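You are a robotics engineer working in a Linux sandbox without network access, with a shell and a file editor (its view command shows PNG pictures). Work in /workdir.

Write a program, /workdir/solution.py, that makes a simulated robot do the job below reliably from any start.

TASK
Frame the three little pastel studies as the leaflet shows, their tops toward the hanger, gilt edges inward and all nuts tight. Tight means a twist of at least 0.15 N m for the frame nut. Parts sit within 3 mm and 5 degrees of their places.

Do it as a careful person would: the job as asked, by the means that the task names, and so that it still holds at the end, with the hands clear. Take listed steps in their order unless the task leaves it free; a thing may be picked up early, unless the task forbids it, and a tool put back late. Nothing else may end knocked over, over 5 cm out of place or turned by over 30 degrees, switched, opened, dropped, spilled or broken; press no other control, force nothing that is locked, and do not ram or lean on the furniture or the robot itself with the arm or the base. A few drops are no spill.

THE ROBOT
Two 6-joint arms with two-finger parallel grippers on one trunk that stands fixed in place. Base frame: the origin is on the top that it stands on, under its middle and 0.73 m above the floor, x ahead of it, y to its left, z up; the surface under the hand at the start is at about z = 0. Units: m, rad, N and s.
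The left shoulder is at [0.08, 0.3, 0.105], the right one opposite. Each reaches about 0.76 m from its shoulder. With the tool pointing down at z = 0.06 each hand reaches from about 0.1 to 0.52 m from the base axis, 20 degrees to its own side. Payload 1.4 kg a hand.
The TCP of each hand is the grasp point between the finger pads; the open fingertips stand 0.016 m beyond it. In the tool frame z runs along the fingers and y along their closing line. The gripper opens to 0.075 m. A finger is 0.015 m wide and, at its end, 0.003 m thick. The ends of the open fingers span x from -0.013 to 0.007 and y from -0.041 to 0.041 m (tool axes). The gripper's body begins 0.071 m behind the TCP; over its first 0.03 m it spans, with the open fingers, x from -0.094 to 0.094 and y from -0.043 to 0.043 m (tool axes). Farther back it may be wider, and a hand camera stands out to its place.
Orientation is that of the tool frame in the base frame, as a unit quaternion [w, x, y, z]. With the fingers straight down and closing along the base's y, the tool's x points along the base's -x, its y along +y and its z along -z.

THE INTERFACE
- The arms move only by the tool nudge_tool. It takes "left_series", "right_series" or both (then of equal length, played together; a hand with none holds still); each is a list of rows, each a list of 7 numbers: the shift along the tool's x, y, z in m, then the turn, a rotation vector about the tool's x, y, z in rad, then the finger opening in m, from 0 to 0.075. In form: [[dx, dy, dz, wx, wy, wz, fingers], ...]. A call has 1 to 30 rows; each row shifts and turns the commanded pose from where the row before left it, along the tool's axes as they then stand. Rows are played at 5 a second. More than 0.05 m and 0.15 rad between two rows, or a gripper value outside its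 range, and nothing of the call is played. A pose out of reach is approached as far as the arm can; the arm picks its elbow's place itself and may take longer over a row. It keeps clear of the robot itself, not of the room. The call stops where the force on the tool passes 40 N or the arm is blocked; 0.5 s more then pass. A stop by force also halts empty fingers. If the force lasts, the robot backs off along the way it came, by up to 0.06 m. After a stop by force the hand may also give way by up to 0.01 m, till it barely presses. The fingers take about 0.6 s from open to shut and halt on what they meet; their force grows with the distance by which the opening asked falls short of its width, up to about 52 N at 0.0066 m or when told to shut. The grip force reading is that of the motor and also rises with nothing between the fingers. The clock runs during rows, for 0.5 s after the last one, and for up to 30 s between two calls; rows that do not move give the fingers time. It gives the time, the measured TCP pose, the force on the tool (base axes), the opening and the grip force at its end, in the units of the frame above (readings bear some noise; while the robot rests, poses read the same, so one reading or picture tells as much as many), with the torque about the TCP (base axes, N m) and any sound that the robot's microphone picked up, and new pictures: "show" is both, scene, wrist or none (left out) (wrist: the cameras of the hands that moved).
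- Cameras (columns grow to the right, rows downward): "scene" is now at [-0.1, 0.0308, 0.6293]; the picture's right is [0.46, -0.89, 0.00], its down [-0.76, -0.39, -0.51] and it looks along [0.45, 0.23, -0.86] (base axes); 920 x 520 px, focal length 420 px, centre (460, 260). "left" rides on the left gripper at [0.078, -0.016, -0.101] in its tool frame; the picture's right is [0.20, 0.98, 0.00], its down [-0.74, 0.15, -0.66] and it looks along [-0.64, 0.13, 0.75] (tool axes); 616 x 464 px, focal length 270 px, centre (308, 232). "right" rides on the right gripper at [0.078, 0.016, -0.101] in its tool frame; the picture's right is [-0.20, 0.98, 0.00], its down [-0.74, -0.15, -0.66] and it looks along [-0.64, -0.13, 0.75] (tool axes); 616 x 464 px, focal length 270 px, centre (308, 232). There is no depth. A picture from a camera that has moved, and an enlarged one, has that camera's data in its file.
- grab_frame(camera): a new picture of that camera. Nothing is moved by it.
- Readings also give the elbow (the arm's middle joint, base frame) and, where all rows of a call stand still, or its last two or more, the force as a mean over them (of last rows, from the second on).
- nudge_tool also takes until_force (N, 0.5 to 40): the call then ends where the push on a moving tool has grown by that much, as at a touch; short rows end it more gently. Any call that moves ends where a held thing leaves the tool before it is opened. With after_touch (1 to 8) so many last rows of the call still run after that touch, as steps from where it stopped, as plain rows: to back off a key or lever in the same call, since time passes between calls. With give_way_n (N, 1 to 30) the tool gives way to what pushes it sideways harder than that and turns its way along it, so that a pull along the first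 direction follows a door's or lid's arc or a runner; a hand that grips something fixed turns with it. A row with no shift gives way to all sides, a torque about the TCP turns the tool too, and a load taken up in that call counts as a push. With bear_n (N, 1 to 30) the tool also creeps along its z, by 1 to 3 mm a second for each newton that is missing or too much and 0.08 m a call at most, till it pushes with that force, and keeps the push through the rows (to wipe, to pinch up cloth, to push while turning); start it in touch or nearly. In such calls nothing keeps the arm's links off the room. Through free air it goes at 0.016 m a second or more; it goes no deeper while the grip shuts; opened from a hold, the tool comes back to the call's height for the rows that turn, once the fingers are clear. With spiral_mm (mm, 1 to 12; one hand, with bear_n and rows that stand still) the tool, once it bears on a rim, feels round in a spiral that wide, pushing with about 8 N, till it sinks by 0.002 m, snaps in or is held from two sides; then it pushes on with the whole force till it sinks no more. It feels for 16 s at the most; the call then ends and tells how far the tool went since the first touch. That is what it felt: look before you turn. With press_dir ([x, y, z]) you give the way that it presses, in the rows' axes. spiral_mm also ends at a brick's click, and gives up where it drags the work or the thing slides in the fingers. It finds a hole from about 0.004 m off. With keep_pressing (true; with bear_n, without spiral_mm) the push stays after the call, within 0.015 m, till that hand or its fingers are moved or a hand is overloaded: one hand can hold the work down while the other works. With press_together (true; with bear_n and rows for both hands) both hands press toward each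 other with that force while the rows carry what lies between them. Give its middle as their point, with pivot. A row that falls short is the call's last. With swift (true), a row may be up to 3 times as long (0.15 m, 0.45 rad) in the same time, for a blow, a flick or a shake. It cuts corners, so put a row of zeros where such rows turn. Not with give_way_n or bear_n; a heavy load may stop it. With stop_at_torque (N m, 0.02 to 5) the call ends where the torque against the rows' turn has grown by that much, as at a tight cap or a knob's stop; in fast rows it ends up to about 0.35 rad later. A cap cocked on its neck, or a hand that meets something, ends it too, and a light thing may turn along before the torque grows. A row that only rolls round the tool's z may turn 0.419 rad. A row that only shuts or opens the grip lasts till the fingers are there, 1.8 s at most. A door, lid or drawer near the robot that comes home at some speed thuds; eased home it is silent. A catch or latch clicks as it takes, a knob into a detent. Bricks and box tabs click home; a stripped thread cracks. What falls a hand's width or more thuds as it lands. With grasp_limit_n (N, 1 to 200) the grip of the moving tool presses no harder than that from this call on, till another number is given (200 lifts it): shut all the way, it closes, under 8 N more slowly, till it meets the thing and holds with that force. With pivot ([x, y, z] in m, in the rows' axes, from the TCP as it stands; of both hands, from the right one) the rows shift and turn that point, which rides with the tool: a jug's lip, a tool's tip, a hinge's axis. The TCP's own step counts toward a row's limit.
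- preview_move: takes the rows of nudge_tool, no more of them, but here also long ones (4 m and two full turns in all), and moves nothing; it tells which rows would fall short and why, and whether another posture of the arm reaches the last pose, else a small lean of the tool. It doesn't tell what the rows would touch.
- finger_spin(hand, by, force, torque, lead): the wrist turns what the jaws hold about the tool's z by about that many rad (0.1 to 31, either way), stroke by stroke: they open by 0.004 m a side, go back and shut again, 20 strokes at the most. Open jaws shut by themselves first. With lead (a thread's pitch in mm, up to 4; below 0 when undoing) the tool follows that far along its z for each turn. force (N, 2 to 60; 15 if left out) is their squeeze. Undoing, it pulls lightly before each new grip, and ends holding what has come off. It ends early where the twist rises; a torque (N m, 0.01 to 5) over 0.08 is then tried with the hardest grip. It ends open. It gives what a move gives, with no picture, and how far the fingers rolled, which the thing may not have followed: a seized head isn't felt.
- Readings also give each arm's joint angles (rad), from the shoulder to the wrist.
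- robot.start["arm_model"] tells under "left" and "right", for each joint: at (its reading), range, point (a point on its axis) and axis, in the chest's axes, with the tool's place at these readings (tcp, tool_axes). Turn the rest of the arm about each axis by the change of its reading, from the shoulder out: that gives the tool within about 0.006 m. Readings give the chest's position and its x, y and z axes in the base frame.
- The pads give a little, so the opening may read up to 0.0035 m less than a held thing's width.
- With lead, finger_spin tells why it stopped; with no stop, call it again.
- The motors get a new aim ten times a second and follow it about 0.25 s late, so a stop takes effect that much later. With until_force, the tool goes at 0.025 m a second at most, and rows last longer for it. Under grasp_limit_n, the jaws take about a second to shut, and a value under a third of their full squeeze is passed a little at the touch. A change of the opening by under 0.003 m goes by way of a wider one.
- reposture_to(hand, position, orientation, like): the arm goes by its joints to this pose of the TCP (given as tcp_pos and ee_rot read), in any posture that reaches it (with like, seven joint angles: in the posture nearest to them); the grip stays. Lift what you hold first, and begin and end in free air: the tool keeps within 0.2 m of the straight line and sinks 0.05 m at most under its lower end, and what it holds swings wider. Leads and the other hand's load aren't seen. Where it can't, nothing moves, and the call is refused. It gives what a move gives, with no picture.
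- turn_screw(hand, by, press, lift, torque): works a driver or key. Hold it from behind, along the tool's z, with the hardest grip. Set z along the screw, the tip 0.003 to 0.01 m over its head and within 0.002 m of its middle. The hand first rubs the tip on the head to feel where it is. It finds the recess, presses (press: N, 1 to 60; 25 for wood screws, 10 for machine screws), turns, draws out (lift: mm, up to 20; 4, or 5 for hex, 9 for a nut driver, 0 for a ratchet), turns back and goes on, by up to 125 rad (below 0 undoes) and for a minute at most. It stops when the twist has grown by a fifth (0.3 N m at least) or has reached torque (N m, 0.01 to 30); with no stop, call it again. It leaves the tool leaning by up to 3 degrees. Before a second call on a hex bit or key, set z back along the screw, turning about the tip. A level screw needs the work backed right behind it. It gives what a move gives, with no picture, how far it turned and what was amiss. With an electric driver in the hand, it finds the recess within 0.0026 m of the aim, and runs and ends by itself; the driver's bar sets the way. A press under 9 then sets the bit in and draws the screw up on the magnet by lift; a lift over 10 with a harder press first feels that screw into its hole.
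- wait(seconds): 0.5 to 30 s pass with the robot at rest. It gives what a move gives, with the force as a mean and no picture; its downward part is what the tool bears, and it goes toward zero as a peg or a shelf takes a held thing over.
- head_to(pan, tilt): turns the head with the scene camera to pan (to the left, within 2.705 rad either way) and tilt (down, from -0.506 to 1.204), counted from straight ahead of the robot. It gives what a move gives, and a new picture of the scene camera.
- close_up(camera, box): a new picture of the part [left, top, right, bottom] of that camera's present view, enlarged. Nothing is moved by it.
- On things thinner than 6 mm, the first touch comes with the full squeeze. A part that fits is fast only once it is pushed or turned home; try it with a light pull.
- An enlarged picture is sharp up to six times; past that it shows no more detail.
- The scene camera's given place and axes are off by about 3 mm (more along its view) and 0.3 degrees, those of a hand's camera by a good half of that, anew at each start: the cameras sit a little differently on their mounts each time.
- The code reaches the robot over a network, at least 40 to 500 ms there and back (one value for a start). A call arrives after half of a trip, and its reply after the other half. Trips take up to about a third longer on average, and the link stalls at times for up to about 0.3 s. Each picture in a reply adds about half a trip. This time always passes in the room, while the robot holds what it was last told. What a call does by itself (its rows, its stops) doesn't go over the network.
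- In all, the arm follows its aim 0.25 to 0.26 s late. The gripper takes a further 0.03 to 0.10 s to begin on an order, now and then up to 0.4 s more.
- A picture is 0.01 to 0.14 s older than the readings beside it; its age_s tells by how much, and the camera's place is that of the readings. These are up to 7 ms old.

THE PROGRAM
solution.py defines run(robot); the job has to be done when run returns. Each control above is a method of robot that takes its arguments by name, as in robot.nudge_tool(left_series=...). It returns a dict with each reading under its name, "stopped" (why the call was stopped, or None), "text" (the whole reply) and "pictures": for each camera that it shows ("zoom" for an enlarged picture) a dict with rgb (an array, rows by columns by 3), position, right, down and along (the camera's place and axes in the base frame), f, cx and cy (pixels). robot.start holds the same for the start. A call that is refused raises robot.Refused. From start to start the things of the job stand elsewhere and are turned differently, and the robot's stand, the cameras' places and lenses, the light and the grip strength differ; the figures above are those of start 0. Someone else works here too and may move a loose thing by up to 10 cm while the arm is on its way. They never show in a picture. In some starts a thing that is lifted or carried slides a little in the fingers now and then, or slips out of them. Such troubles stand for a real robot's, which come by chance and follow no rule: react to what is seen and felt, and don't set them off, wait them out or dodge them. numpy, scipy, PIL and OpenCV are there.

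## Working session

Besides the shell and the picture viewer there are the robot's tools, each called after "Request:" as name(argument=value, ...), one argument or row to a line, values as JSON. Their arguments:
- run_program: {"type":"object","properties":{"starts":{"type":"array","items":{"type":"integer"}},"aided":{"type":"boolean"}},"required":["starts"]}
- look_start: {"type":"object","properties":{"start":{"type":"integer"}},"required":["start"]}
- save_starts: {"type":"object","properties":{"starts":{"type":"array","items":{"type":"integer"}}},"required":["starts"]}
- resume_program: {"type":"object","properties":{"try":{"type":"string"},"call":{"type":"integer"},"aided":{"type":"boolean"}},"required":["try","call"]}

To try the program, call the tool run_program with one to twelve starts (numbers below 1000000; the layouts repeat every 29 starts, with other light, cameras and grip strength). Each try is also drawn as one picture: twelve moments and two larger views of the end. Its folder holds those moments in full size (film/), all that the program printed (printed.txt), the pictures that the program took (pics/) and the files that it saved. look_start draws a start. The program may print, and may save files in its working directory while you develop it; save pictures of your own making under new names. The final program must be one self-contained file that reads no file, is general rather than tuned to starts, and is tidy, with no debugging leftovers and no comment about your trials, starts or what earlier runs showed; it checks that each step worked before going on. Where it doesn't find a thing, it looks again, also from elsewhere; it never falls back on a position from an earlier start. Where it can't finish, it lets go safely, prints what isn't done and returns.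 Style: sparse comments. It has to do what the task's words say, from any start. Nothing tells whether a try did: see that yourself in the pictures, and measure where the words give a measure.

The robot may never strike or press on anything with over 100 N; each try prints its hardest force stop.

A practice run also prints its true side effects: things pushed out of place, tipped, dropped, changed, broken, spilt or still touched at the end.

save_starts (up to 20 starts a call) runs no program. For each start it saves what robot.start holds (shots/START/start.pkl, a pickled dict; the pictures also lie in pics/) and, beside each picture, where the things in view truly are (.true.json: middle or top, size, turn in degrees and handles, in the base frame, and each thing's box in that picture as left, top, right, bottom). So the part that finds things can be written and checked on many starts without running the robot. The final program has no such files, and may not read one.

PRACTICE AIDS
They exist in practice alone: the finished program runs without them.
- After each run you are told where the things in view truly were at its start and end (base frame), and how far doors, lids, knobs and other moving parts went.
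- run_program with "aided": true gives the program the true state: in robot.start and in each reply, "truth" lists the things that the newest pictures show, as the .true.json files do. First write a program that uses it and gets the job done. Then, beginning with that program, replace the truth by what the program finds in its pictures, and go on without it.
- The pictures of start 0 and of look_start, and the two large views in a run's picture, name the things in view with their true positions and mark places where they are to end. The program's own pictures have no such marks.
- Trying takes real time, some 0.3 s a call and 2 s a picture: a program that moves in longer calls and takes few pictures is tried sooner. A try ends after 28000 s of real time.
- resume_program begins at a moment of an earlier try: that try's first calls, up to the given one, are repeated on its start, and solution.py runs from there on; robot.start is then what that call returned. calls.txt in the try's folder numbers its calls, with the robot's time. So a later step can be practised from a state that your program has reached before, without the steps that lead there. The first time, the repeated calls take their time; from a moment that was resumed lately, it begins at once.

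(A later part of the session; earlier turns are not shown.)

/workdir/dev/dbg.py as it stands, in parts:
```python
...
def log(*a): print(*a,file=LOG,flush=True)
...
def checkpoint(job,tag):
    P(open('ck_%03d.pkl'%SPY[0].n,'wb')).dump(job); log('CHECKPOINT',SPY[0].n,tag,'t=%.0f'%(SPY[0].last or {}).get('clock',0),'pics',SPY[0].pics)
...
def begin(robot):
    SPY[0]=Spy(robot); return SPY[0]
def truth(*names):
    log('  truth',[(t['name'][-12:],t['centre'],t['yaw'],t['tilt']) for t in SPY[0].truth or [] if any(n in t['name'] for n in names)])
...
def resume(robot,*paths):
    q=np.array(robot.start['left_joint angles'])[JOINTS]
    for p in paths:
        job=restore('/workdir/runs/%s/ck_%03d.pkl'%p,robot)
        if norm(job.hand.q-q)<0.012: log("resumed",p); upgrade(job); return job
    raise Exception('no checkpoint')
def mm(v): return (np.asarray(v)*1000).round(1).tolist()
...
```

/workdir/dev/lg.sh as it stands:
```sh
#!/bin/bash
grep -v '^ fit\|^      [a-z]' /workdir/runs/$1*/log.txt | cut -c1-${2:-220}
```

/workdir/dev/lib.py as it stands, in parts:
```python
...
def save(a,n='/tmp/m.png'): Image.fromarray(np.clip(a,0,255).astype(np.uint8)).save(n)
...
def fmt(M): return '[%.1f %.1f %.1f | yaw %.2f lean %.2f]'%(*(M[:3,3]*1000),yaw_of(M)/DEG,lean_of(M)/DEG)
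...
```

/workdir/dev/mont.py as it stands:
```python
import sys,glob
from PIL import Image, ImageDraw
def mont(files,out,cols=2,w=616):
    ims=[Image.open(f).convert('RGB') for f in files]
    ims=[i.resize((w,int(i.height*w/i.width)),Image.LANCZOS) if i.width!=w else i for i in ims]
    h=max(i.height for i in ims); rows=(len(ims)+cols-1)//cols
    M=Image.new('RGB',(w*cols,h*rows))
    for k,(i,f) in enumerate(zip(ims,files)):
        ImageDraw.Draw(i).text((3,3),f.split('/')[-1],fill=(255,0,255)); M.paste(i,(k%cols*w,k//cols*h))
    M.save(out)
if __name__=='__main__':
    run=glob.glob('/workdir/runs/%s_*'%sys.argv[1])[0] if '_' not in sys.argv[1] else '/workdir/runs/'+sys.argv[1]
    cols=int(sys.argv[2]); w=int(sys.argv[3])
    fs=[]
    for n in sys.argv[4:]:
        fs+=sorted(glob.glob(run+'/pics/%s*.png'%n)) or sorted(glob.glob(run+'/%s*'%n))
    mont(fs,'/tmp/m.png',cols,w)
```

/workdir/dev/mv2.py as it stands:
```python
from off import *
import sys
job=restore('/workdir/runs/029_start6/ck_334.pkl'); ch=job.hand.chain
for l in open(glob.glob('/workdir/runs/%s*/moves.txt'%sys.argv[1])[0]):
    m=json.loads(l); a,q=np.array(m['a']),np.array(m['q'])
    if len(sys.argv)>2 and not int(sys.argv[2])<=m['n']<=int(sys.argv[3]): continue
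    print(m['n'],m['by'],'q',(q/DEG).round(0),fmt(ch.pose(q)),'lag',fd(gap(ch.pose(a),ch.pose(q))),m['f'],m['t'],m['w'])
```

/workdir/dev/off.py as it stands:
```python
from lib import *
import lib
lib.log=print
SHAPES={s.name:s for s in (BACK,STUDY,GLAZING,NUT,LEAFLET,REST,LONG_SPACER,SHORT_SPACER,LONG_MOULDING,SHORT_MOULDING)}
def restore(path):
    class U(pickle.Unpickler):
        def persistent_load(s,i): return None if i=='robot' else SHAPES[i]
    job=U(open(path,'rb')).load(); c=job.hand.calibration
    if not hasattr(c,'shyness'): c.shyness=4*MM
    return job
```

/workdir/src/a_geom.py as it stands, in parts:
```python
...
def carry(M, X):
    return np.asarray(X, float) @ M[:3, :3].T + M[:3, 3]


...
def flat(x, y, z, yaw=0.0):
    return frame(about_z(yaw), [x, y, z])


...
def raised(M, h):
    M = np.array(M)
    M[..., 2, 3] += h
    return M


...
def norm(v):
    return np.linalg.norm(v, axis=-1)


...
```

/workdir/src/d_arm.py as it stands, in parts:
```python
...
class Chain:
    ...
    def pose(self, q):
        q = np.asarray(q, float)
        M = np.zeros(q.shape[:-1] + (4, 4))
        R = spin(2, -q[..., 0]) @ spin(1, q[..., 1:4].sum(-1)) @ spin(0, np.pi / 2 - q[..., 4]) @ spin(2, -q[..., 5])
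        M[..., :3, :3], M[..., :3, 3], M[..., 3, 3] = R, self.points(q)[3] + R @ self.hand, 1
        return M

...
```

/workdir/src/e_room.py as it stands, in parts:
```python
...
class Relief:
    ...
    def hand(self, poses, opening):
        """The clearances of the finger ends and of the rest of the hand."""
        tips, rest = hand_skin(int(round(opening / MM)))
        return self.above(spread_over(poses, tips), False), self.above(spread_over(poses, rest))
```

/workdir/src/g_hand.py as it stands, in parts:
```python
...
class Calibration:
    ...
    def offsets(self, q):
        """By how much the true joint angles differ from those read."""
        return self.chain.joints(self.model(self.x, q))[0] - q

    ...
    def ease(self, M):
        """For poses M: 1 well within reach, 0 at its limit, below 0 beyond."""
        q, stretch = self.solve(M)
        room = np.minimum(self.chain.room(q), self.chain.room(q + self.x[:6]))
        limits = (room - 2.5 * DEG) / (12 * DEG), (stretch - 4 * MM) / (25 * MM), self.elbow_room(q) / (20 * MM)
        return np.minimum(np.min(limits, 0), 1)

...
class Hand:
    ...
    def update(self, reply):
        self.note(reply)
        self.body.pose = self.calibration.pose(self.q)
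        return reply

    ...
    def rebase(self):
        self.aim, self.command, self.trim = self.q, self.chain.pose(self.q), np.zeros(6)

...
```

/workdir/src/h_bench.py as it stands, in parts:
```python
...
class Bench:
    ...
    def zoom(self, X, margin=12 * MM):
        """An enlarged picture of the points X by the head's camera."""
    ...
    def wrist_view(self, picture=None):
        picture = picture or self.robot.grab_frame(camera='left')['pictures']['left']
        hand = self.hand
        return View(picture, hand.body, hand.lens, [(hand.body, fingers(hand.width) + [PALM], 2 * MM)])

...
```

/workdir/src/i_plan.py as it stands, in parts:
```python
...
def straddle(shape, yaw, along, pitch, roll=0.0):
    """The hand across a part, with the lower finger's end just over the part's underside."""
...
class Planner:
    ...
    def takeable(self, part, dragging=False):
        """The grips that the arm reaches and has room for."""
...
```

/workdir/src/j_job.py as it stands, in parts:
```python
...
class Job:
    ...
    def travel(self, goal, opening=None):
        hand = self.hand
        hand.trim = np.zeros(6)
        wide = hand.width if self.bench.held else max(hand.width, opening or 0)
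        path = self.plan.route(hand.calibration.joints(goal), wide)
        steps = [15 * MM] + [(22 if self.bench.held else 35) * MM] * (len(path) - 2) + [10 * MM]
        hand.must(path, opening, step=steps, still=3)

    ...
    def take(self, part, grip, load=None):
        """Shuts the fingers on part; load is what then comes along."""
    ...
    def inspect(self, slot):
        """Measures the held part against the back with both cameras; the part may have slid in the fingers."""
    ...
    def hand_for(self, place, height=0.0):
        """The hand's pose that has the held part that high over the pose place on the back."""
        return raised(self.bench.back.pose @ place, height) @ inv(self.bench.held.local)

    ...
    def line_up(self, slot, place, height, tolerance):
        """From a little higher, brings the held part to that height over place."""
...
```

Request:
resume_program(
  try="033_start6",
  call=510,
  aided=true,
)

```text
start 6: the program ran to its end; ended at 700 s after 44 calls; force stops 0; side effects: none; picture: runs/036_start6/film.png
truly, at the start (base frame, m): frame back middle [0.519, 0.138, 0.039], turned 178.0 degrees; little hill study middle [0.412, 0.295, 0.017], turned 178.0 degrees; little birch study middle [0.568, 0.289, 0.017], turned 178.0 degrees; little pear study middle [0.49, 0.292, 0.017], turned 178.0 degrees; long spacer middle [0.755, 0.298, 0.018], turned 178.0 degrees; short spacer middle [0.224, 0.08, 0.018], turned -92.0 degrees; long moulding middle [0.339, 0.141, 0.016], turned -92.0 degrees; short moulding middle [0.231, 0.25, 0.016], turned -92.0 degrees; long spacer middle [0.753, 0.25, 0.018], turned 178.0 degrees; short spacer middle [0.169, 0.082, 0.018], turned -92.0 degrees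; long moulding middle [0.283, 0.143, 0.016], turned -92.0 degrees; short moulding middle [0.176, 0.252, 0.016], turned -92.0 degrees; glazing sheet middle [0.765, 0.025, 0.036], turned -92.0 degrees; frame nut middle [0.766, 0.2, 0.016], turned 178.0 degrees; frame nut middle [0.706, 0.202, 0.016], turned 178.0 degrees; frame nut middle [0.345, 0.316, 0.016], turned 178.0 degrees
truly, at the end (base frame, m): frame back middle [0.391, 0.168, 0.039], turned -123.0 degrees; little hill study middle [0.422, 0.236, 0.026], turned -123.0 degrees; little birch study middle [0.381, 0.173, 0.026], turned -123.0 degrees; little pear study middle [0.341, 0.113, 0.026], turned -123.0 degrees; long spacer middle [0.438, 0.137, 0.03], turned -123.0 degrees; short spacer middle [0.451, 0.279, 0.03], turned -33.0 degrees; long moulding middle [0.439, 0.137, 0.049], turned 57.0 degrees; short moulding middle [0.315, 0.069, 0.049], turned -33.0 degrees; long spacer middle [0.325, 0.212, 0.03], turned -123.0 degrees; short spacer middle [0.313, 0.069, 0.03], turned -33.0 degrees; long moulding middle [0.325, 0.211, 0.049], turned -123.0 degrees; short moulding middle [0.45, 0.28, 0.049], turned 147.0 degrees; glazing sheet middle [0.382, 0.175, 0.041], turned -123.0 degrees; frame nut middle [0.766, 0.2, 0.016], turned 178.0 degrees; frame nut middle [0.706, 0.202, 0.016], turned 178.0 degrees; frame nut middle [0.345, 0.316, 0.016], turned 178.0 degrees
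```

```bash
cd /workdir; dev/lg.sh 036 200; ls runs/036_start6 | grep ck_
```

```text
resumed ('033_start6', 510)
PLAN fetch short moulding [176.7 257.6 9.0 | yaw -92.16 lean 0.00] [207.0 236.3 9.0 | yaw -95.61 lean 0.00] [49.2 0.0 19.7 | yaw 0.00 lean 155.00]
around short moulding [-0.4 0.7 -0.5 | -0.25 0.10 0.03]
grip short moulding 0.0274 [-0.3 1.0 -0.9 | 0.21 0.01 -0.12]
sliding short moulding [175.5 257.1 9.0 | yaw -93.02 lean 0.00] left [31.6 -20.8 -0.0 | 0.00 -0.00 -2.60] [-0.8  1.6  1. ] [-0.06  0.01  0.02] 0.0274
sliding short moulding [205.4 240.8 9.0 | yaw -95.99 lean 0.00] left [1.6 -4.4 -0.0 | -0.00 -0.00 0.37] [-1.3  2.2  0.7] [-0.06  0.03  0.11] 0.0274
CHECKPOINT 527 step t=0 pics 8
PLAN place short moulding 0.16557973852415517 [0.9 -0.0 20.5 | yaw 180.00 lean 175.00] [125.0 0.0 33.0 | yaw 90.00 lean 0.00]
around short moulding [0.7 0.9 -0.6 | -0.18 -0.05 -0.03]
grip short moulding 0.027 [-0.4 0.4 -1.0 | -0.28 0.40 -0.02]
lined up [[-0.2, -0.0, -1.1], [-0.3, -0.2, -1.7]]
   read [[-0.2, 0.3, -6.3], [-0.4, -0.0, -7.0]]
slip? [-0.8 0.2 1.0 | 0.42 -0.72 0.03] 0.7774439546001082 0.7754657841884081
   seen [[-0.4, 0.2, -6.1], [-0.7, -0.3, -6.1]]
  truth [('ort moulding', [0.315, 0.069, 0.049], -33.0, 0), ('ort moulding', [0.45, 0.279, 0.062], 147.0, 1)]
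down [[-1.4, 0.2, 2.4], [-1.7, -0.2, 2.0]] [-1.   1.   0.2]
down [[-1.2, -0.5, 0.9], [-1.3, -0.7, -0.4]] [-2.   0.8  2.4]
SEATED? short moulding [[0.6, 0.5, -0.4], [0.9, 0.5, -0.2]] 0.84 257
  truth [('ort moulding', [0.315, 0.069, 0.049], -33.0, 0), ('ort moulding', [0.45, 0.28, 0.049], 147.0, 0)]
CHECKPOINT 554 step t=0 pics 20
ck_527.pkl
ck_554.pkl
```

View /workdir/runs/036_start6/film.png

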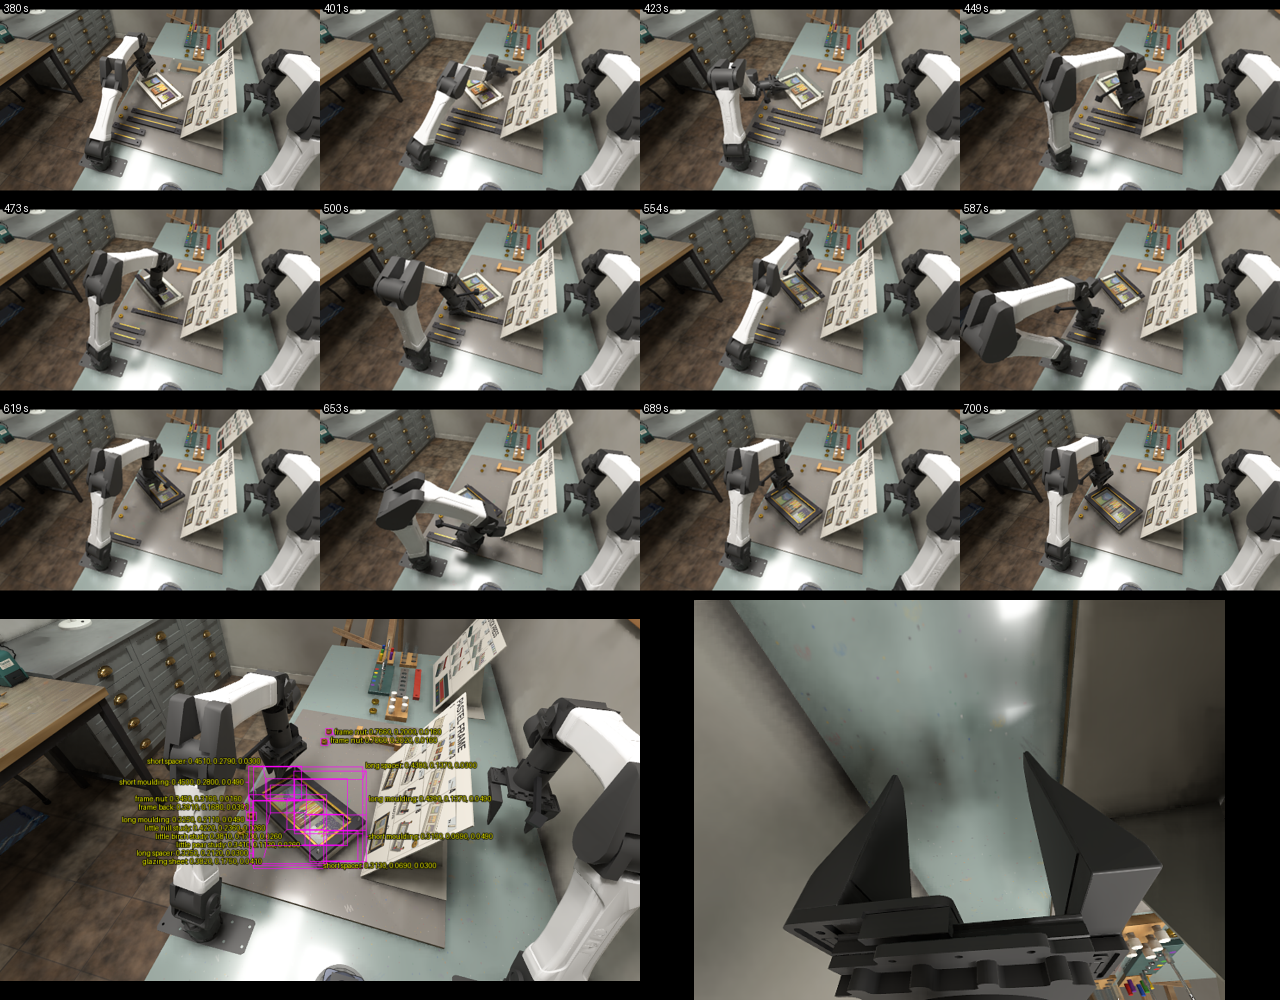

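```bash
cd /workdir; cat > dev/t_i.py <<'EOF'
from off import *
job=restore('/workdir/runs/036_start6/ck_554.pkl'); b=job.bench; cal=job.hand.calibration
print(fmt(b.back.pose)); print((cal.x[:6]/DEG).round(1), cal.x[6:9]*1000, job.hand.chain.hand, job.hand.chain.low/DEG, job.hand.chain.high/DEG)
for p in b.parts[-4:]: print(fmt(p.pose), len(job.plan.takeable(p).costs))
for s in job.slots[-4:]:
    P=b.back.pose@s.poses[0]; print(fmt(P), 'r=%.3f'%norm(P[:2,3]-job.hand.chain.foot[:2]))
    print('   ',' '.join('%d:%.1f'%(y,cal.ease(flat(*P[:3,3])@straddle(NUT,y*DEG,0,0))) for y in range(-180,180,20)))
EOF
cd dev; python3 t_i.py
```

```text
[383.3 179.5 9.0 | yaw 57.04 lean 0.00]
[-0.8  0.1  0.   8.4 -1.   0.8] [33.4971  5.1357 -8.6969] [0.0439 0.     0.1663] [-148.0002  -88.        2.0002  -88.        2.0002 -118.0001] [173.     118.0001 175.0002  88.     178.0002 118.0001]
[290.5 323.4 9.0 | yaw -0.00 lean 0.00] 17
[346.5 321.0 9.0 | yaw 0.00 lean 0.00] 0
[708.3 207.4 9.0 | yaw -0.00 lean 0.00] 0
[766.8 204.5 9.0 | yaw 0.00 lean 0.00] 0
[372.4 37.6 56.0 | yaw 57.04 lean 0.00] r=0.408
    -180:-1.4 -160:0.4 -140:1.0 -120:1.0 -100:0.8 -80:0.7 -60:0.6 -40:0.6 -20:0.6 0:0.7 20:0.9 40:1.0 60:1.0 80:-0.2 100:-2.0 120:-3.8 140:-5.1 160:-3.2
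[258.3 111.6 56.0 | yaw 57.04 lean 0.00] r=0.273
    -180:-0.6 -160:1.0 -140:1.0 -120:1.0 -100:1.0 -80:1.0 -60:1.0 -40:1.0 -20:1.0 0:1.0 20:1.0 40:1.0 60:1.0 80:-0.5 100:-2.3 120:-4.3 140:-4.5 160:-2.5
[508.4 247.4 56.0 | yaw 57.04 lean 0.00] r=0.451
    -180:-4.7 -160:-2.9 -140:-1.1 -120:0.7 -100:0.7 -80:0.5 -60:0.3 -40:0.1 -20:0.0 0:-0.0 20:0.1 40:0.3 60:0.5 80:0.7 100:0.9 120:-0.6 140:-2.4 160:-4.2
[394.3 321.4 56.0 | yaw 57.04 lean 0.00] r=0.335
    -180:-5.1 -160:-3.8 -140:-1.9 -120:-0.1 -100:1.0 -80:1.0 -60:1.0 -40:1.0 -20:1.0 0:1.0 20:1.0 40:1.0 60:1.0 80:1.0 100:1.0 120:0.5 140:-1.2 160:-3.1
```

```bash
cd /workdir; cat > solution.py <<'EOF'
import sys; sys.path.insert(0,'/workdir/dev')
from dbg import *
def run(robot):
    robot=begin(robot)
    job=resume(robot,('036_start6',554))
    b=job.bench; hand=job.hand; plan=job.plan
    part=b.parts[-4]; slot=job.slots[-3]
    o=plan.takeable(part); g=o[int(np.argmin(o.costs))]
    log(fmt(g.taken), o.costs.round(2))
    job.take(part,g)
    hand.go([raised(hand.pose, 12 * MM)], step=8 * MM)
    # hand yaw 0 in the base frame
    want=flat(*(b.back.pose@slot.poses[0])[:3,3])@straddle(NUT,-20*DEG,0,0)
    place=inv(b.back.pose)@want@inv(g.held)
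    job.travel(job.hand_for(place, slot.entry + 12 * MM))
    job.inspect(slot)
    job.line_up(slot, place, slot.entry + 3 * MM, 0.5 * MM)
    truth('nut','back')
    job.slot,job.pl=slot,place
    checkpoint(job,'over')
    for d in (2,5,8,12):
        hand.go([job.hand_for(place, slot.entry - d*MM)], step=2.5 * MM)
        log('   read', mm(job.offsets(place, slot.entry)),hand.force,hand.torque)
        job.inspect(slot)
        log('   seen', mm(job.offsets(place, slot.entry)))
        truth('nut')
        checkpoint(job,'down %d'%d)
    r=robot.finger_spin(hand='left',by=6.28,lead=0.8,torque=0.2)
    hand.update(r); hand.rebase()
    log(r['text'])
    b.wrist_view(); b.zoom(carry(part.pose,NUT.corners))
    truth('nut','back')
    checkpoint(job,'spun')
EOF
```

```text
(no output)
```

Request:
resume_program(
  try="036_start6",
  call=554,
  aided=true,
)

```text
start 6: the program ran to its end; ended at 789 s after 36 calls; force stops 0; side effects: pf long1 is still touched; picture: runs/037_start6/film.png
truly, at the start (base frame, m): frame back middle [0.519, 0.138, 0.039], turned 178.0 degrees; little hill study middle [0.412, 0.295, 0.017], turned 178.0 degrees; little birch study middle [0.568, 0.289, 0.017], turned 178.0 degrees; little pear study middle [0.49, 0.292, 0.017], turned 178.0 degrees; long spacer middle [0.755, 0.298, 0.018], turned 178.0 degrees; short spacer middle [0.224, 0.08, 0.018], turned -92.0 degrees; long moulding middle [0.339, 0.141, 0.016], turned -92.0 degrees; short moulding middle [0.231, 0.25, 0.016], turned -92.0 degrees; long spacer middle [0.753, 0.25, 0.018], turned 178.0 degrees; short spacer middle [0.169, 0.082, 0.018], turned -92.0 degrees; long moulding middle [0.283, 0.143, 0.016], turned -92.0 degrees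; short moulding middle [0.176, 0.252, 0.016], turned -92.0 degrees; glazing sheet middle [0.765, 0.025, 0.036], turned -92.0 degrees; frame nut middle [0.766, 0.2, 0.016], turned 178.0 degrees; frame nut middle [0.706, 0.202, 0.016], turned 178.0 degrees; frame nut middle [0.345, 0.316, 0.016], turned 178.0 degrees
truly, at the end (base frame, m): frame back middle [0.392, 0.168, 0.039], turned -123.0 degrees; little birch study middle [0.382, 0.174, 0.026], turned -123.0 degrees; little pear study middle [0.341, 0.113, 0.026], turned -123.0 degrees; long spacer middle [0.438, 0.137, 0.03], turned -123.0 degrees; long moulding middle [0.439, 0.137, 0.049], turned 57.0 degrees; short moulding middle [0.314, 0.07, 0.049], turned -33.0 degrees; long spacer middle [0.325, 0.212, 0.03], turned -123.0 degrees; short spacer middle [0.313, 0.069, 0.03], turned -33.0 degrees; long moulding middle [0.325, 0.212, 0.049], turned -123.0 degrees; glazing sheet middle [0.382, 0.175, 0.041], turned -123.0 degrees; frame nut middle [0.766, 0.2, 0.016], turned 178.0 degrees; frame nut middle [0.706, 0.202, 0.016], turned 178.0 degrees; frame nut middle [0.345, 0.316, 0.016], turned 178.0 degrees; frame nut middle [0.275, 0.1, 0.066], turned 46.0 degrees; framing leaflet middle [0.449, -0.102, 0.142], turned 178.0 degrees; drawing board middle [0.516, 0.074, 0.005], turned 178.0 degrees
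```

```bash
cd /workdir; dev/lg.sh 037 420; ls runs/037_start6 runs/037_start6/pics | head -120 | tr '\n' ' '; cd dev; python3 mv2.py 037 560 600
```

```text
resumed ('036_start6', 554)
[0.0 0.0 21.5 | yaw 0.00 lean 180.00] [0.   0.   0.   0.   0.   0.   0.   0.   0.   1.67 0.   0.   0.   0.   0.   0.   0.  ]
around nut [-0.2 -0.6 -0.4 | -0.23 -0.29 -0.04]
grip nut 0.0224 [-0.5 -0.1 -0.8 | -0.38 0.10 0.02]
slip? [-2.9 0.1 5.3 | 0.02 1.56 -0.00] 0.6047361422297164 0.8417283656465423
lined up [[-0.4, 0.5, -1.5]]
  truth [('frame back', [0.391, 0.168, 0.039], -123.0, 0), ('frame nut', [0.766, 0.2, 0.016], 178.0, 0), ('frame nut', [0.706, 0.202, 0.016], 178.0, 0), ('frame nut', [0.345, 0.316, 0.016], 178.0, 0)]
CHECKPOINT 575 over t=721 pics 8
   read [[0.1, 0.1, 1.1]] [ 0.3 -0.7  0.4] [ 0.01 -0.01 -0.02]
   seen [[-0.1, -0.1, 1.3]]
  truth [('frame nut', [0.766, 0.2, 0.016], 178.0, 0), ('frame nut', [0.706, 0.202, 0.016], 178.0, 0), ('frame nut', [0.345, 0.316, 0.016], 178.0, 0)]
CHECKPOINT 578 down 2 t=0 pics 10
   read [[-0.1, 0.5, -1.5]] [ 0.4 -0.7  0.3] [ 0.05 -0.01  0.04]
   seen [[0.2, 1.0, -2.3]]
  truth [('frame nut', [0.766, 0.2, 0.016], 178.0, 0), ('frame nut', [0.706, 0.202, 0.016], 178.0, 0), ('frame nut', [0.345, 0.316, 0.016], 178.0, 0)]
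CHECKPOINT 581 down 5 t=0 pics 12
   read [[-0.4, 0.3, -4.4]] [ 0.   0.4 -0.3] [-0.01  0.01  0.02]
   seen [[-0.7, 0.4, -3.5]]
  truth [('frame nut', [0.766, 0.2, 0.016], 178.0, 0), ('frame nut', [0.706, 0.202, 0.016], 178.0, 0), ('frame nut', [0.345, 0.316, 0.016], 178.0, 0)]
CHECKPOINT 584 down 8 t=0 pics 14
   read [[-0.9, -0.0, -3.8]] [-0.4  0.1  3.4] [ 0.13  0.07 -0.05]
   seen [[-0.3, 0.6, -4.2]]
  truth [('frame nut', [0.766, 0.2, 0.016], 178.0, 0), ('frame nut', [0.706, 0.202, 0.016], 178.0, 0), ('frame nut', [0.345, 0.316, 0.016], 178.0, 0)]
CHECKPOINT 587 down 12 t=0 pics 16
   #588 finger_spin stopped= None fingers rolled: 2.304 / strokes: 4
clock: 788.7
left_tcp_pos: [0.2535, 0.0623, 0.0897]
left_ee_rot: [0.066, 0.994, 0.043, 0.077]
left_force: [-1.3, -0.3, 1.2]
left_mean force: [-1.25, -1.2, 1.45]
left_ft_torque: [0.01, 0.06, 0.32]
left_grip_width: 0.075
left_grip_force: 0.1
left_joint angles: [1.061, -0.105, 0.0, 2.11, 0.949, 1.649, -2.002]
left_elbow: [0.056, 0.3071, 0.3681]
right_tcp_pos: [0.3987, -0.2964, 0.119]
right_ee_rot: [-0.016, -0.001, 1.0, 0.003]
right_force: [-0.5, 1.1, 1.2]
right_mean force: [-0.01, 0.31, 0.17]
right_ft_torque: [0.02, 0.0, 0.02]
right_grip_width: 0.075
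right_grip_force: 0.1
right_joint angles: [0.007, 0.466, 0.0, 1.278, 1.429, 1.564, 0.005]
right_elbow: [0.199, -0.2991, 0.341]
chest position: [-0.0, -0.0001, 0.1051]
chest axes: [[1.0, 0.0, 0.0], [0.0, 1.0, 0.0], [0.0, 0.0, 1.0]]
head pan, tilt: [0.25, 0.85]
fingers rolled: 2.304
strokes: 4
  truth [('frame back', [0.392, 0.168, 0.039], -123.0, 0), ('frame nut', [0.766, 0.2, 0.016], 178.0, 0), ('frame nut', [0.706, 0.202, 0.016], 178.0, 0), ('frame nut', [0.345, 0.316, 0.016], 178.0, 0)]
CHECKPOINT 590 spun t=0 pics 18
runs/037_start6: calls.txt ck_575.pkl ck_578.pkl ck_581.pkl ck_584.pkl ck_587.pkl ck_590.pkl f557_0.jpg f557_1.jpg f563_0.jpg f563_1.jpg f567_0.jpg f567_1.jpg f571_0.jpg f571_1.jpg f578_0.jpg f578_1.jpg f581_0.jpg f581_1.jpg f584_0.jpg f584_1.jpg f587_0.jpg f587_1.jpg film film.png log.txt moves.txt pics printed.txt solution.py  runs/037_start6/pics: 607_zoom.json 607_zoom.png 609_left.json 609_left.png 610_zoom.json 610_zoom.png 615_left.json 615_left.png 616_zoom.json 616_zoom.png 619_left.json 619_left.png 620_zoom.json 620_zoom.png 623_left.json 623_left.png 624_zoom.json 624_zoom.png 631_left.json 631_left.png 632_zoom.json 632_zoom.png 634_left.json 634_left.png 635_zoom.json 635_zoom.png 637_left.json 637_left.png 638_zoom.json 638_zoom.png 640_left.json 640_left.png 641_zoom.json 641_zoom.png 644_left.json 644_left.png 645_zoom.json 645_zoom.png 560 settle/reach_for q [ -3.  -3. 128.  47.  91.  -5.] [291.2 319.6 34.2 | yaw 19.25 lean 171.39] lag [-0.0 -0.3 -0.1 | -0.58 -0.40 -0.05] [-2.0, 0.7, -0.5] [-0.08, 0.0, -0.03] 0.042
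561 grip/take q [ -4.  -3. 128.  47.  91.  -5.] [290.9 320.2 33.5 | yaw 18.48 lean 171.80] lag [-0.3 0.3 -0.8 | -0.70 -0.01 -0.00] [2.7, -0.9, 0.2] [0.03, 0.08, 0.04] 0.0224
564 go/run q [ -3.  -3. 126.  49.  91.  -5.] [290.9 320.1 41.7 | yaw 18.90 lean 172.14] lag [0.0 -0.2 -3.8 | -0.49 0.06 -0.24] [-0.6, 0.2, -2.0] [0.03, -0.06, 0.0] 0.0224
565 travel/run q [ 46.   4. 104.  63.  90.  24.] [250.1 81.8 106.9 | yaw -64.21 lean 171.08] lag [1.0 0.3 0.7 | -0.31 0.01 -0.03] [0.3, 0.4, 1.3] [0.0, 0.06, -0.05] 0.0224
568 settle/line_up q [ 46.   3. 106.  61.  91.  24.] [246.6 83.8 103.4 | yaw -57.88 lean 169.99] lag [1.0 0.8 -1.0 | 0.08 0.47 -0.02] [4.5, -2.5, 3.2] [0.03, 0.09, -0.09] 0.0224
569 settle/line_up q [ 46.   2. 107.  61.  91.  24.] [245.5 83.4 101.5 | yaw -57.39 lean 169.64] lag [0.5 0.9 -1.6 | -0.06 0.45 -0.13] [4.2, -3.7, 1.7] [0.06, 0.1, 0.0] 0.0224
572 settle/line_up q [ 47.   2. 107.  60.  91.  24.] [245.4 82.6 101.8 | yaw -59.13 lean 169.48] lag [0.3 0.7 -2.5 | -0.38 0.66 -0.26] [1.1, 1.1, -0.8] [0.01, 0.0, -0.02] 0.0224
573 settle/line_up q [ 47.   2. 107.  61.  92.  25.] [245.6 83.0 102.0 | yaw -49.90 lean 169.46] lag [0.3 1.1 -3.1 | 0.03 0.30 -0.09] [-0.2, 4.0, -3.6] [-0.1, -0.02, -0.12] 0.0224
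574 settle/line_up q [ 47.   2. 107.  61.  92.  25.] [245.1 82.9 102.3 | yaw -53.51 lean 169.46] lag [-0.2 1.2 -3.4 | -0.07 0.35 -0.04] [-2.3, 3.1, -3.6] [-0.06, -0.07, -0.03] 0.0224
575 settle/line_up q [ 47.   2. 107.  61.  92.  25.] [245.6 82.3 103.5 | yaw -52.60 lean 169.28] lag [-0.1 0.8 -2.7 | -0.12 0.12 0.04] [0.9, -1.3, -0.3] [-0.06, -0.08, 0.02] 0.0224
576 go/run q [ 47.   2. 107.  60.  92.  25.] [245.7 82.8 101.4 | yaw -53.90 lean 169.24] lag [-0.1 1.1 0.4 | -0.27 0.01 0.09] [0.3, -0.7, 0.4] [0.01, -0.01, -0.02] 0.0224
579 go/run q [ 47.   2. 108.  59.  92.  25.] [245.7 83.5 98.6 | yaw -53.97 lean 169.12] lag [-0.5 1.5 0.8 | -0.22 -0.23 0.16] [0.4, -0.7, 0.3] [0.05, -0.01, 0.04] 0.0224
582 go/run q [ 47.   2. 108.  59.  91.  25.] [245.2 83.0 96.5 | yaw -58.43 lean 169.13] lag [-0.6 1.5 1.0 | -0.48 0.01 -0.12] [0.0, 0.4, -0.3] [-0.01, 0.01, 0.02] 0.0224
585 go/run q [ 47.   2. 108.  59.  91.  25.] [244.9 82.5 96.1 | yaw -57.97 lean 169.23] lag [-1.2 1.3 5.5 | -0.55 0.05 -0.24] [-0.4, 0.1, 3.4] [0.13, 0.07, -0.05] 0.0224
```

```bash
cd /workdir; python3 dev/mont.py 037 2 760 f571_0 f571_1 f587_0 f587_1 644 645
```

```text
(no output)
```

View /tmp/m.png

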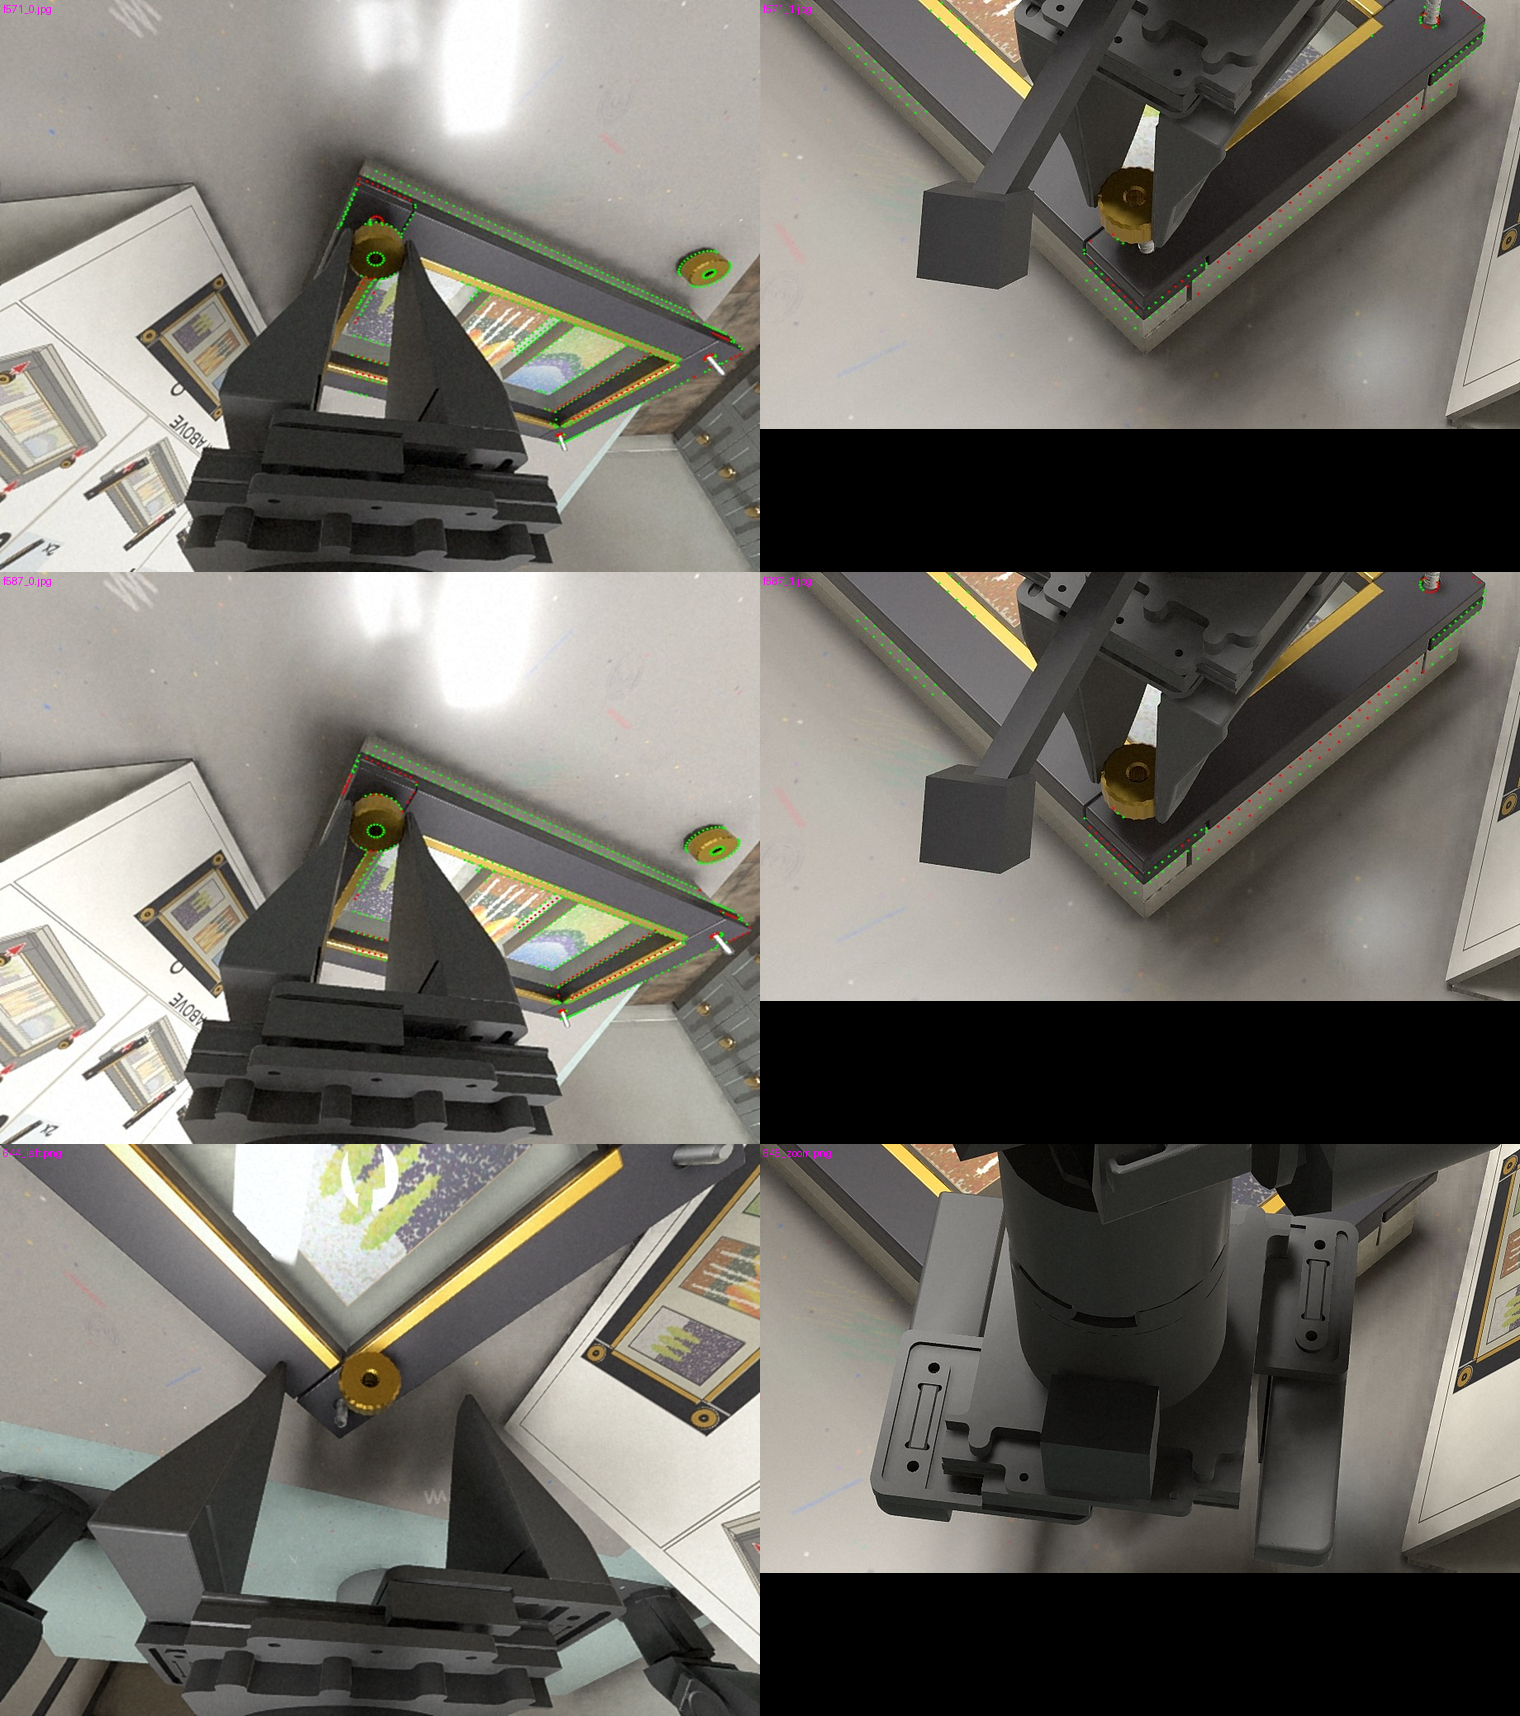

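```bash
cd /workdir; python3 - <<'EOF'
from PIL import Image
ims=[]
for n in ('615_left','619_left','623_left','640_left'):
    im=Image.open(f'runs/037_start6/pics/{n}.png').crop((260,45,350,125)).resize((450,400),Image.BICUBIC); ims.append(im)
for n in ('f563_0','f567_0','f571_0','f587_0'):
    im=Image.open(f'runs/037_start6/{n}.jpg').crop((390,67,525,187)).resize((450,400),Image.BICUBIC); ims.append(im)
M=Image.new('RGB',(1800,800))
for k,i in enumerate(ims): M.paste(i,(k%4*450,k//4*400))
M.save('/tmp/m.png')
EOF
grep -A4 'fit#56[37]' runs/037_start6/log.txt | cut -c1-250
```

```text
 fit#563 look reach 21 bbac:0.86/24 lspa:0.00/16 lspa:0.00/17 lmou:0.98/58 lmou:0.67/76 hhil:0.96/13 bbir:1.00/14 nnut:0.61/25 nnut:0.87/12 rres:0.95/42
      hand moved [0.7 0.1 -0.5 | 0.04 -0.08 -0.11] sd [0.4 0.3 0.3 | 0.12 0.07 0.07] [290.9 323.6 29.2 | yaw 174.92 lean 179.65]
 fit#563 look reach 4 bbac:0.90/61 lspa:0.00/16 lspa:0.00/17 lmou:0.99/149 lmou:0.68/74 hhil:0.86/36 bbir:0.99/28 nnut:0.76/30 nnut:0.82/12 rres:0.95/42
      hand moved [0.1 -0.3 -0.1 | 0.02 -0.02 0.05] sd [0.4 0.3 0.3 | 0.13 0.07 0.08] [291.0 323.3 29.1 | yaw -177.62 lean 179.67]
      nut moved [0.5 -1.4 -0.0 | 0.00 0.00 -0.00] sd [0.3 0.4 0.2 | 0.10 0.10 1.00] [291.2 322.2 9.0 | yaw -0.00 lean 0.00]
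 fit#567 look reach 20 bbac:0.92/69 lmou:0.99/166 lmou:0.85/31 smou:0.72/42 smou:0.69/111 sspa:0.00/16 hhil:0.86/31 bbir:0.92/16 ppea:0.59/16 nnut:0.95/22
      hand moved [-0.0 -0.6 0.9 | 0.07 0.14 0.19] sd [0.2 0.2 0.5 | 0.09 0.11 0.06] [259.3 112.3 102.5 | yaw 149.10 lean 179.34]
 fit#567 look reach 6 bbac:0.94/116 lmou:1.00/218 lmou:0.88/42 smou:0.51/140 smou:0.69/111 sspa:0.00/16 hhil:0.86/31 bbir:0.95/23 ppea:0.59/16 nnut:0.60/29 nnut:0.93/22
      hand moved [0.0 -0.4 0.2 | 0.03 0.07 0.09] sd [0.2 0.2 0.5 | 0.09 0.11 0.07] [259.4 111.9 102.7 | yaw 135.57 lean 179.33]
      back moved [-0.1 -0.2 -0.0 | -0.00 0.00 0.08] sd [0.1 0.1 0.0 | 0.00 0.00 0.04] [383.3 179.3 9.0 | yaw 57.12 lean 0.00]
      nut moved [0.1 -0.2 0.0 | 0.01 -0.00 -0.00] sd [0.3 0.3 0.4 | 0.25 0.25 0.25] [259.2 110.5 82.6 | yaw -19.71 lean 0.35]
 fit#567 refit reach 20 nnut:0.84/27
      nut moved [2.7 -0.9 -5.3 | 0.51 1.47 -0.02] sd [0.9 0.3 1.4 | 0.93 2.46 0.30] [261.8 109.7 77.3 | yaw -19.73 lean 1.74]
slip? [-2.9 0.1 5.3 | 0.02 1.56 -0.00] 0.6047361422297164 0.8417283656465423
 fit#571 look reach 20 bbac:0.93/62 lmou:0.99/159 lmou:0.81/25 smou:0.58/40 smou:0.67/110 sspa:0.00/15 hhil:0.85/30 bbir:0.94/13 ppea:0.69/19 nnut:0.92/22
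      hand moved [-0.2 0.2 -0.6 | -0.04 0.13 0.05] sd [0.3 0.2 0.5 | 0.10 0.11 0.07] [254.8 114.1 95.8 | yaw -67.97 lean 178.53]
```

View /tmp/m.png

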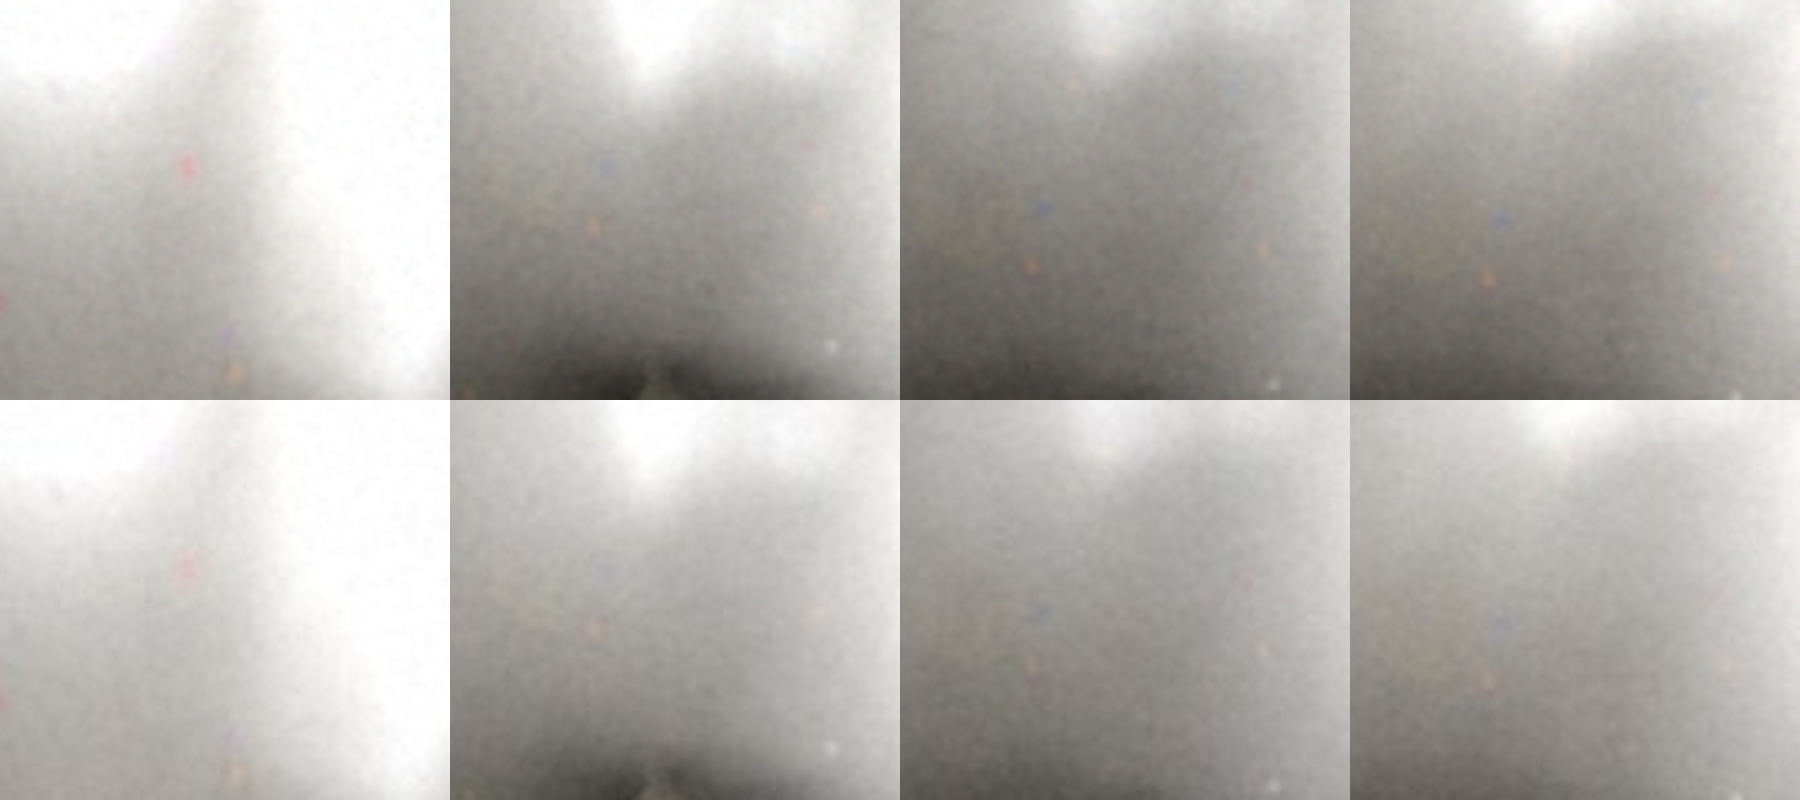

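```bash
cd /workdir; python3 - <<'EOF'
from PIL import Image
ims=[]
for n in ('615_left','619_left','623_left','640_left'):
    im=Image.open(f'runs/037_start6/pics/{n}.png').crop((264,164,344,236)).resize((400,360),Image.BICUBIC); ims.append(im)
for n in ('f563_0','f567_0','f571_0','f587_0'):
    im=Image.open(f'runs/037_start6/{n}.jpg').crop((396,246,516,354)).resize((400,360),Image.BICUBIC); ims.append(im)
M=Image.new('RGB',(1600,720))
for k,i in enumerate(ims): M.paste(i,(k%4*400,k//4*360))
M.save('/tmp/m.png')
EOF
```

```text
(no output)
```

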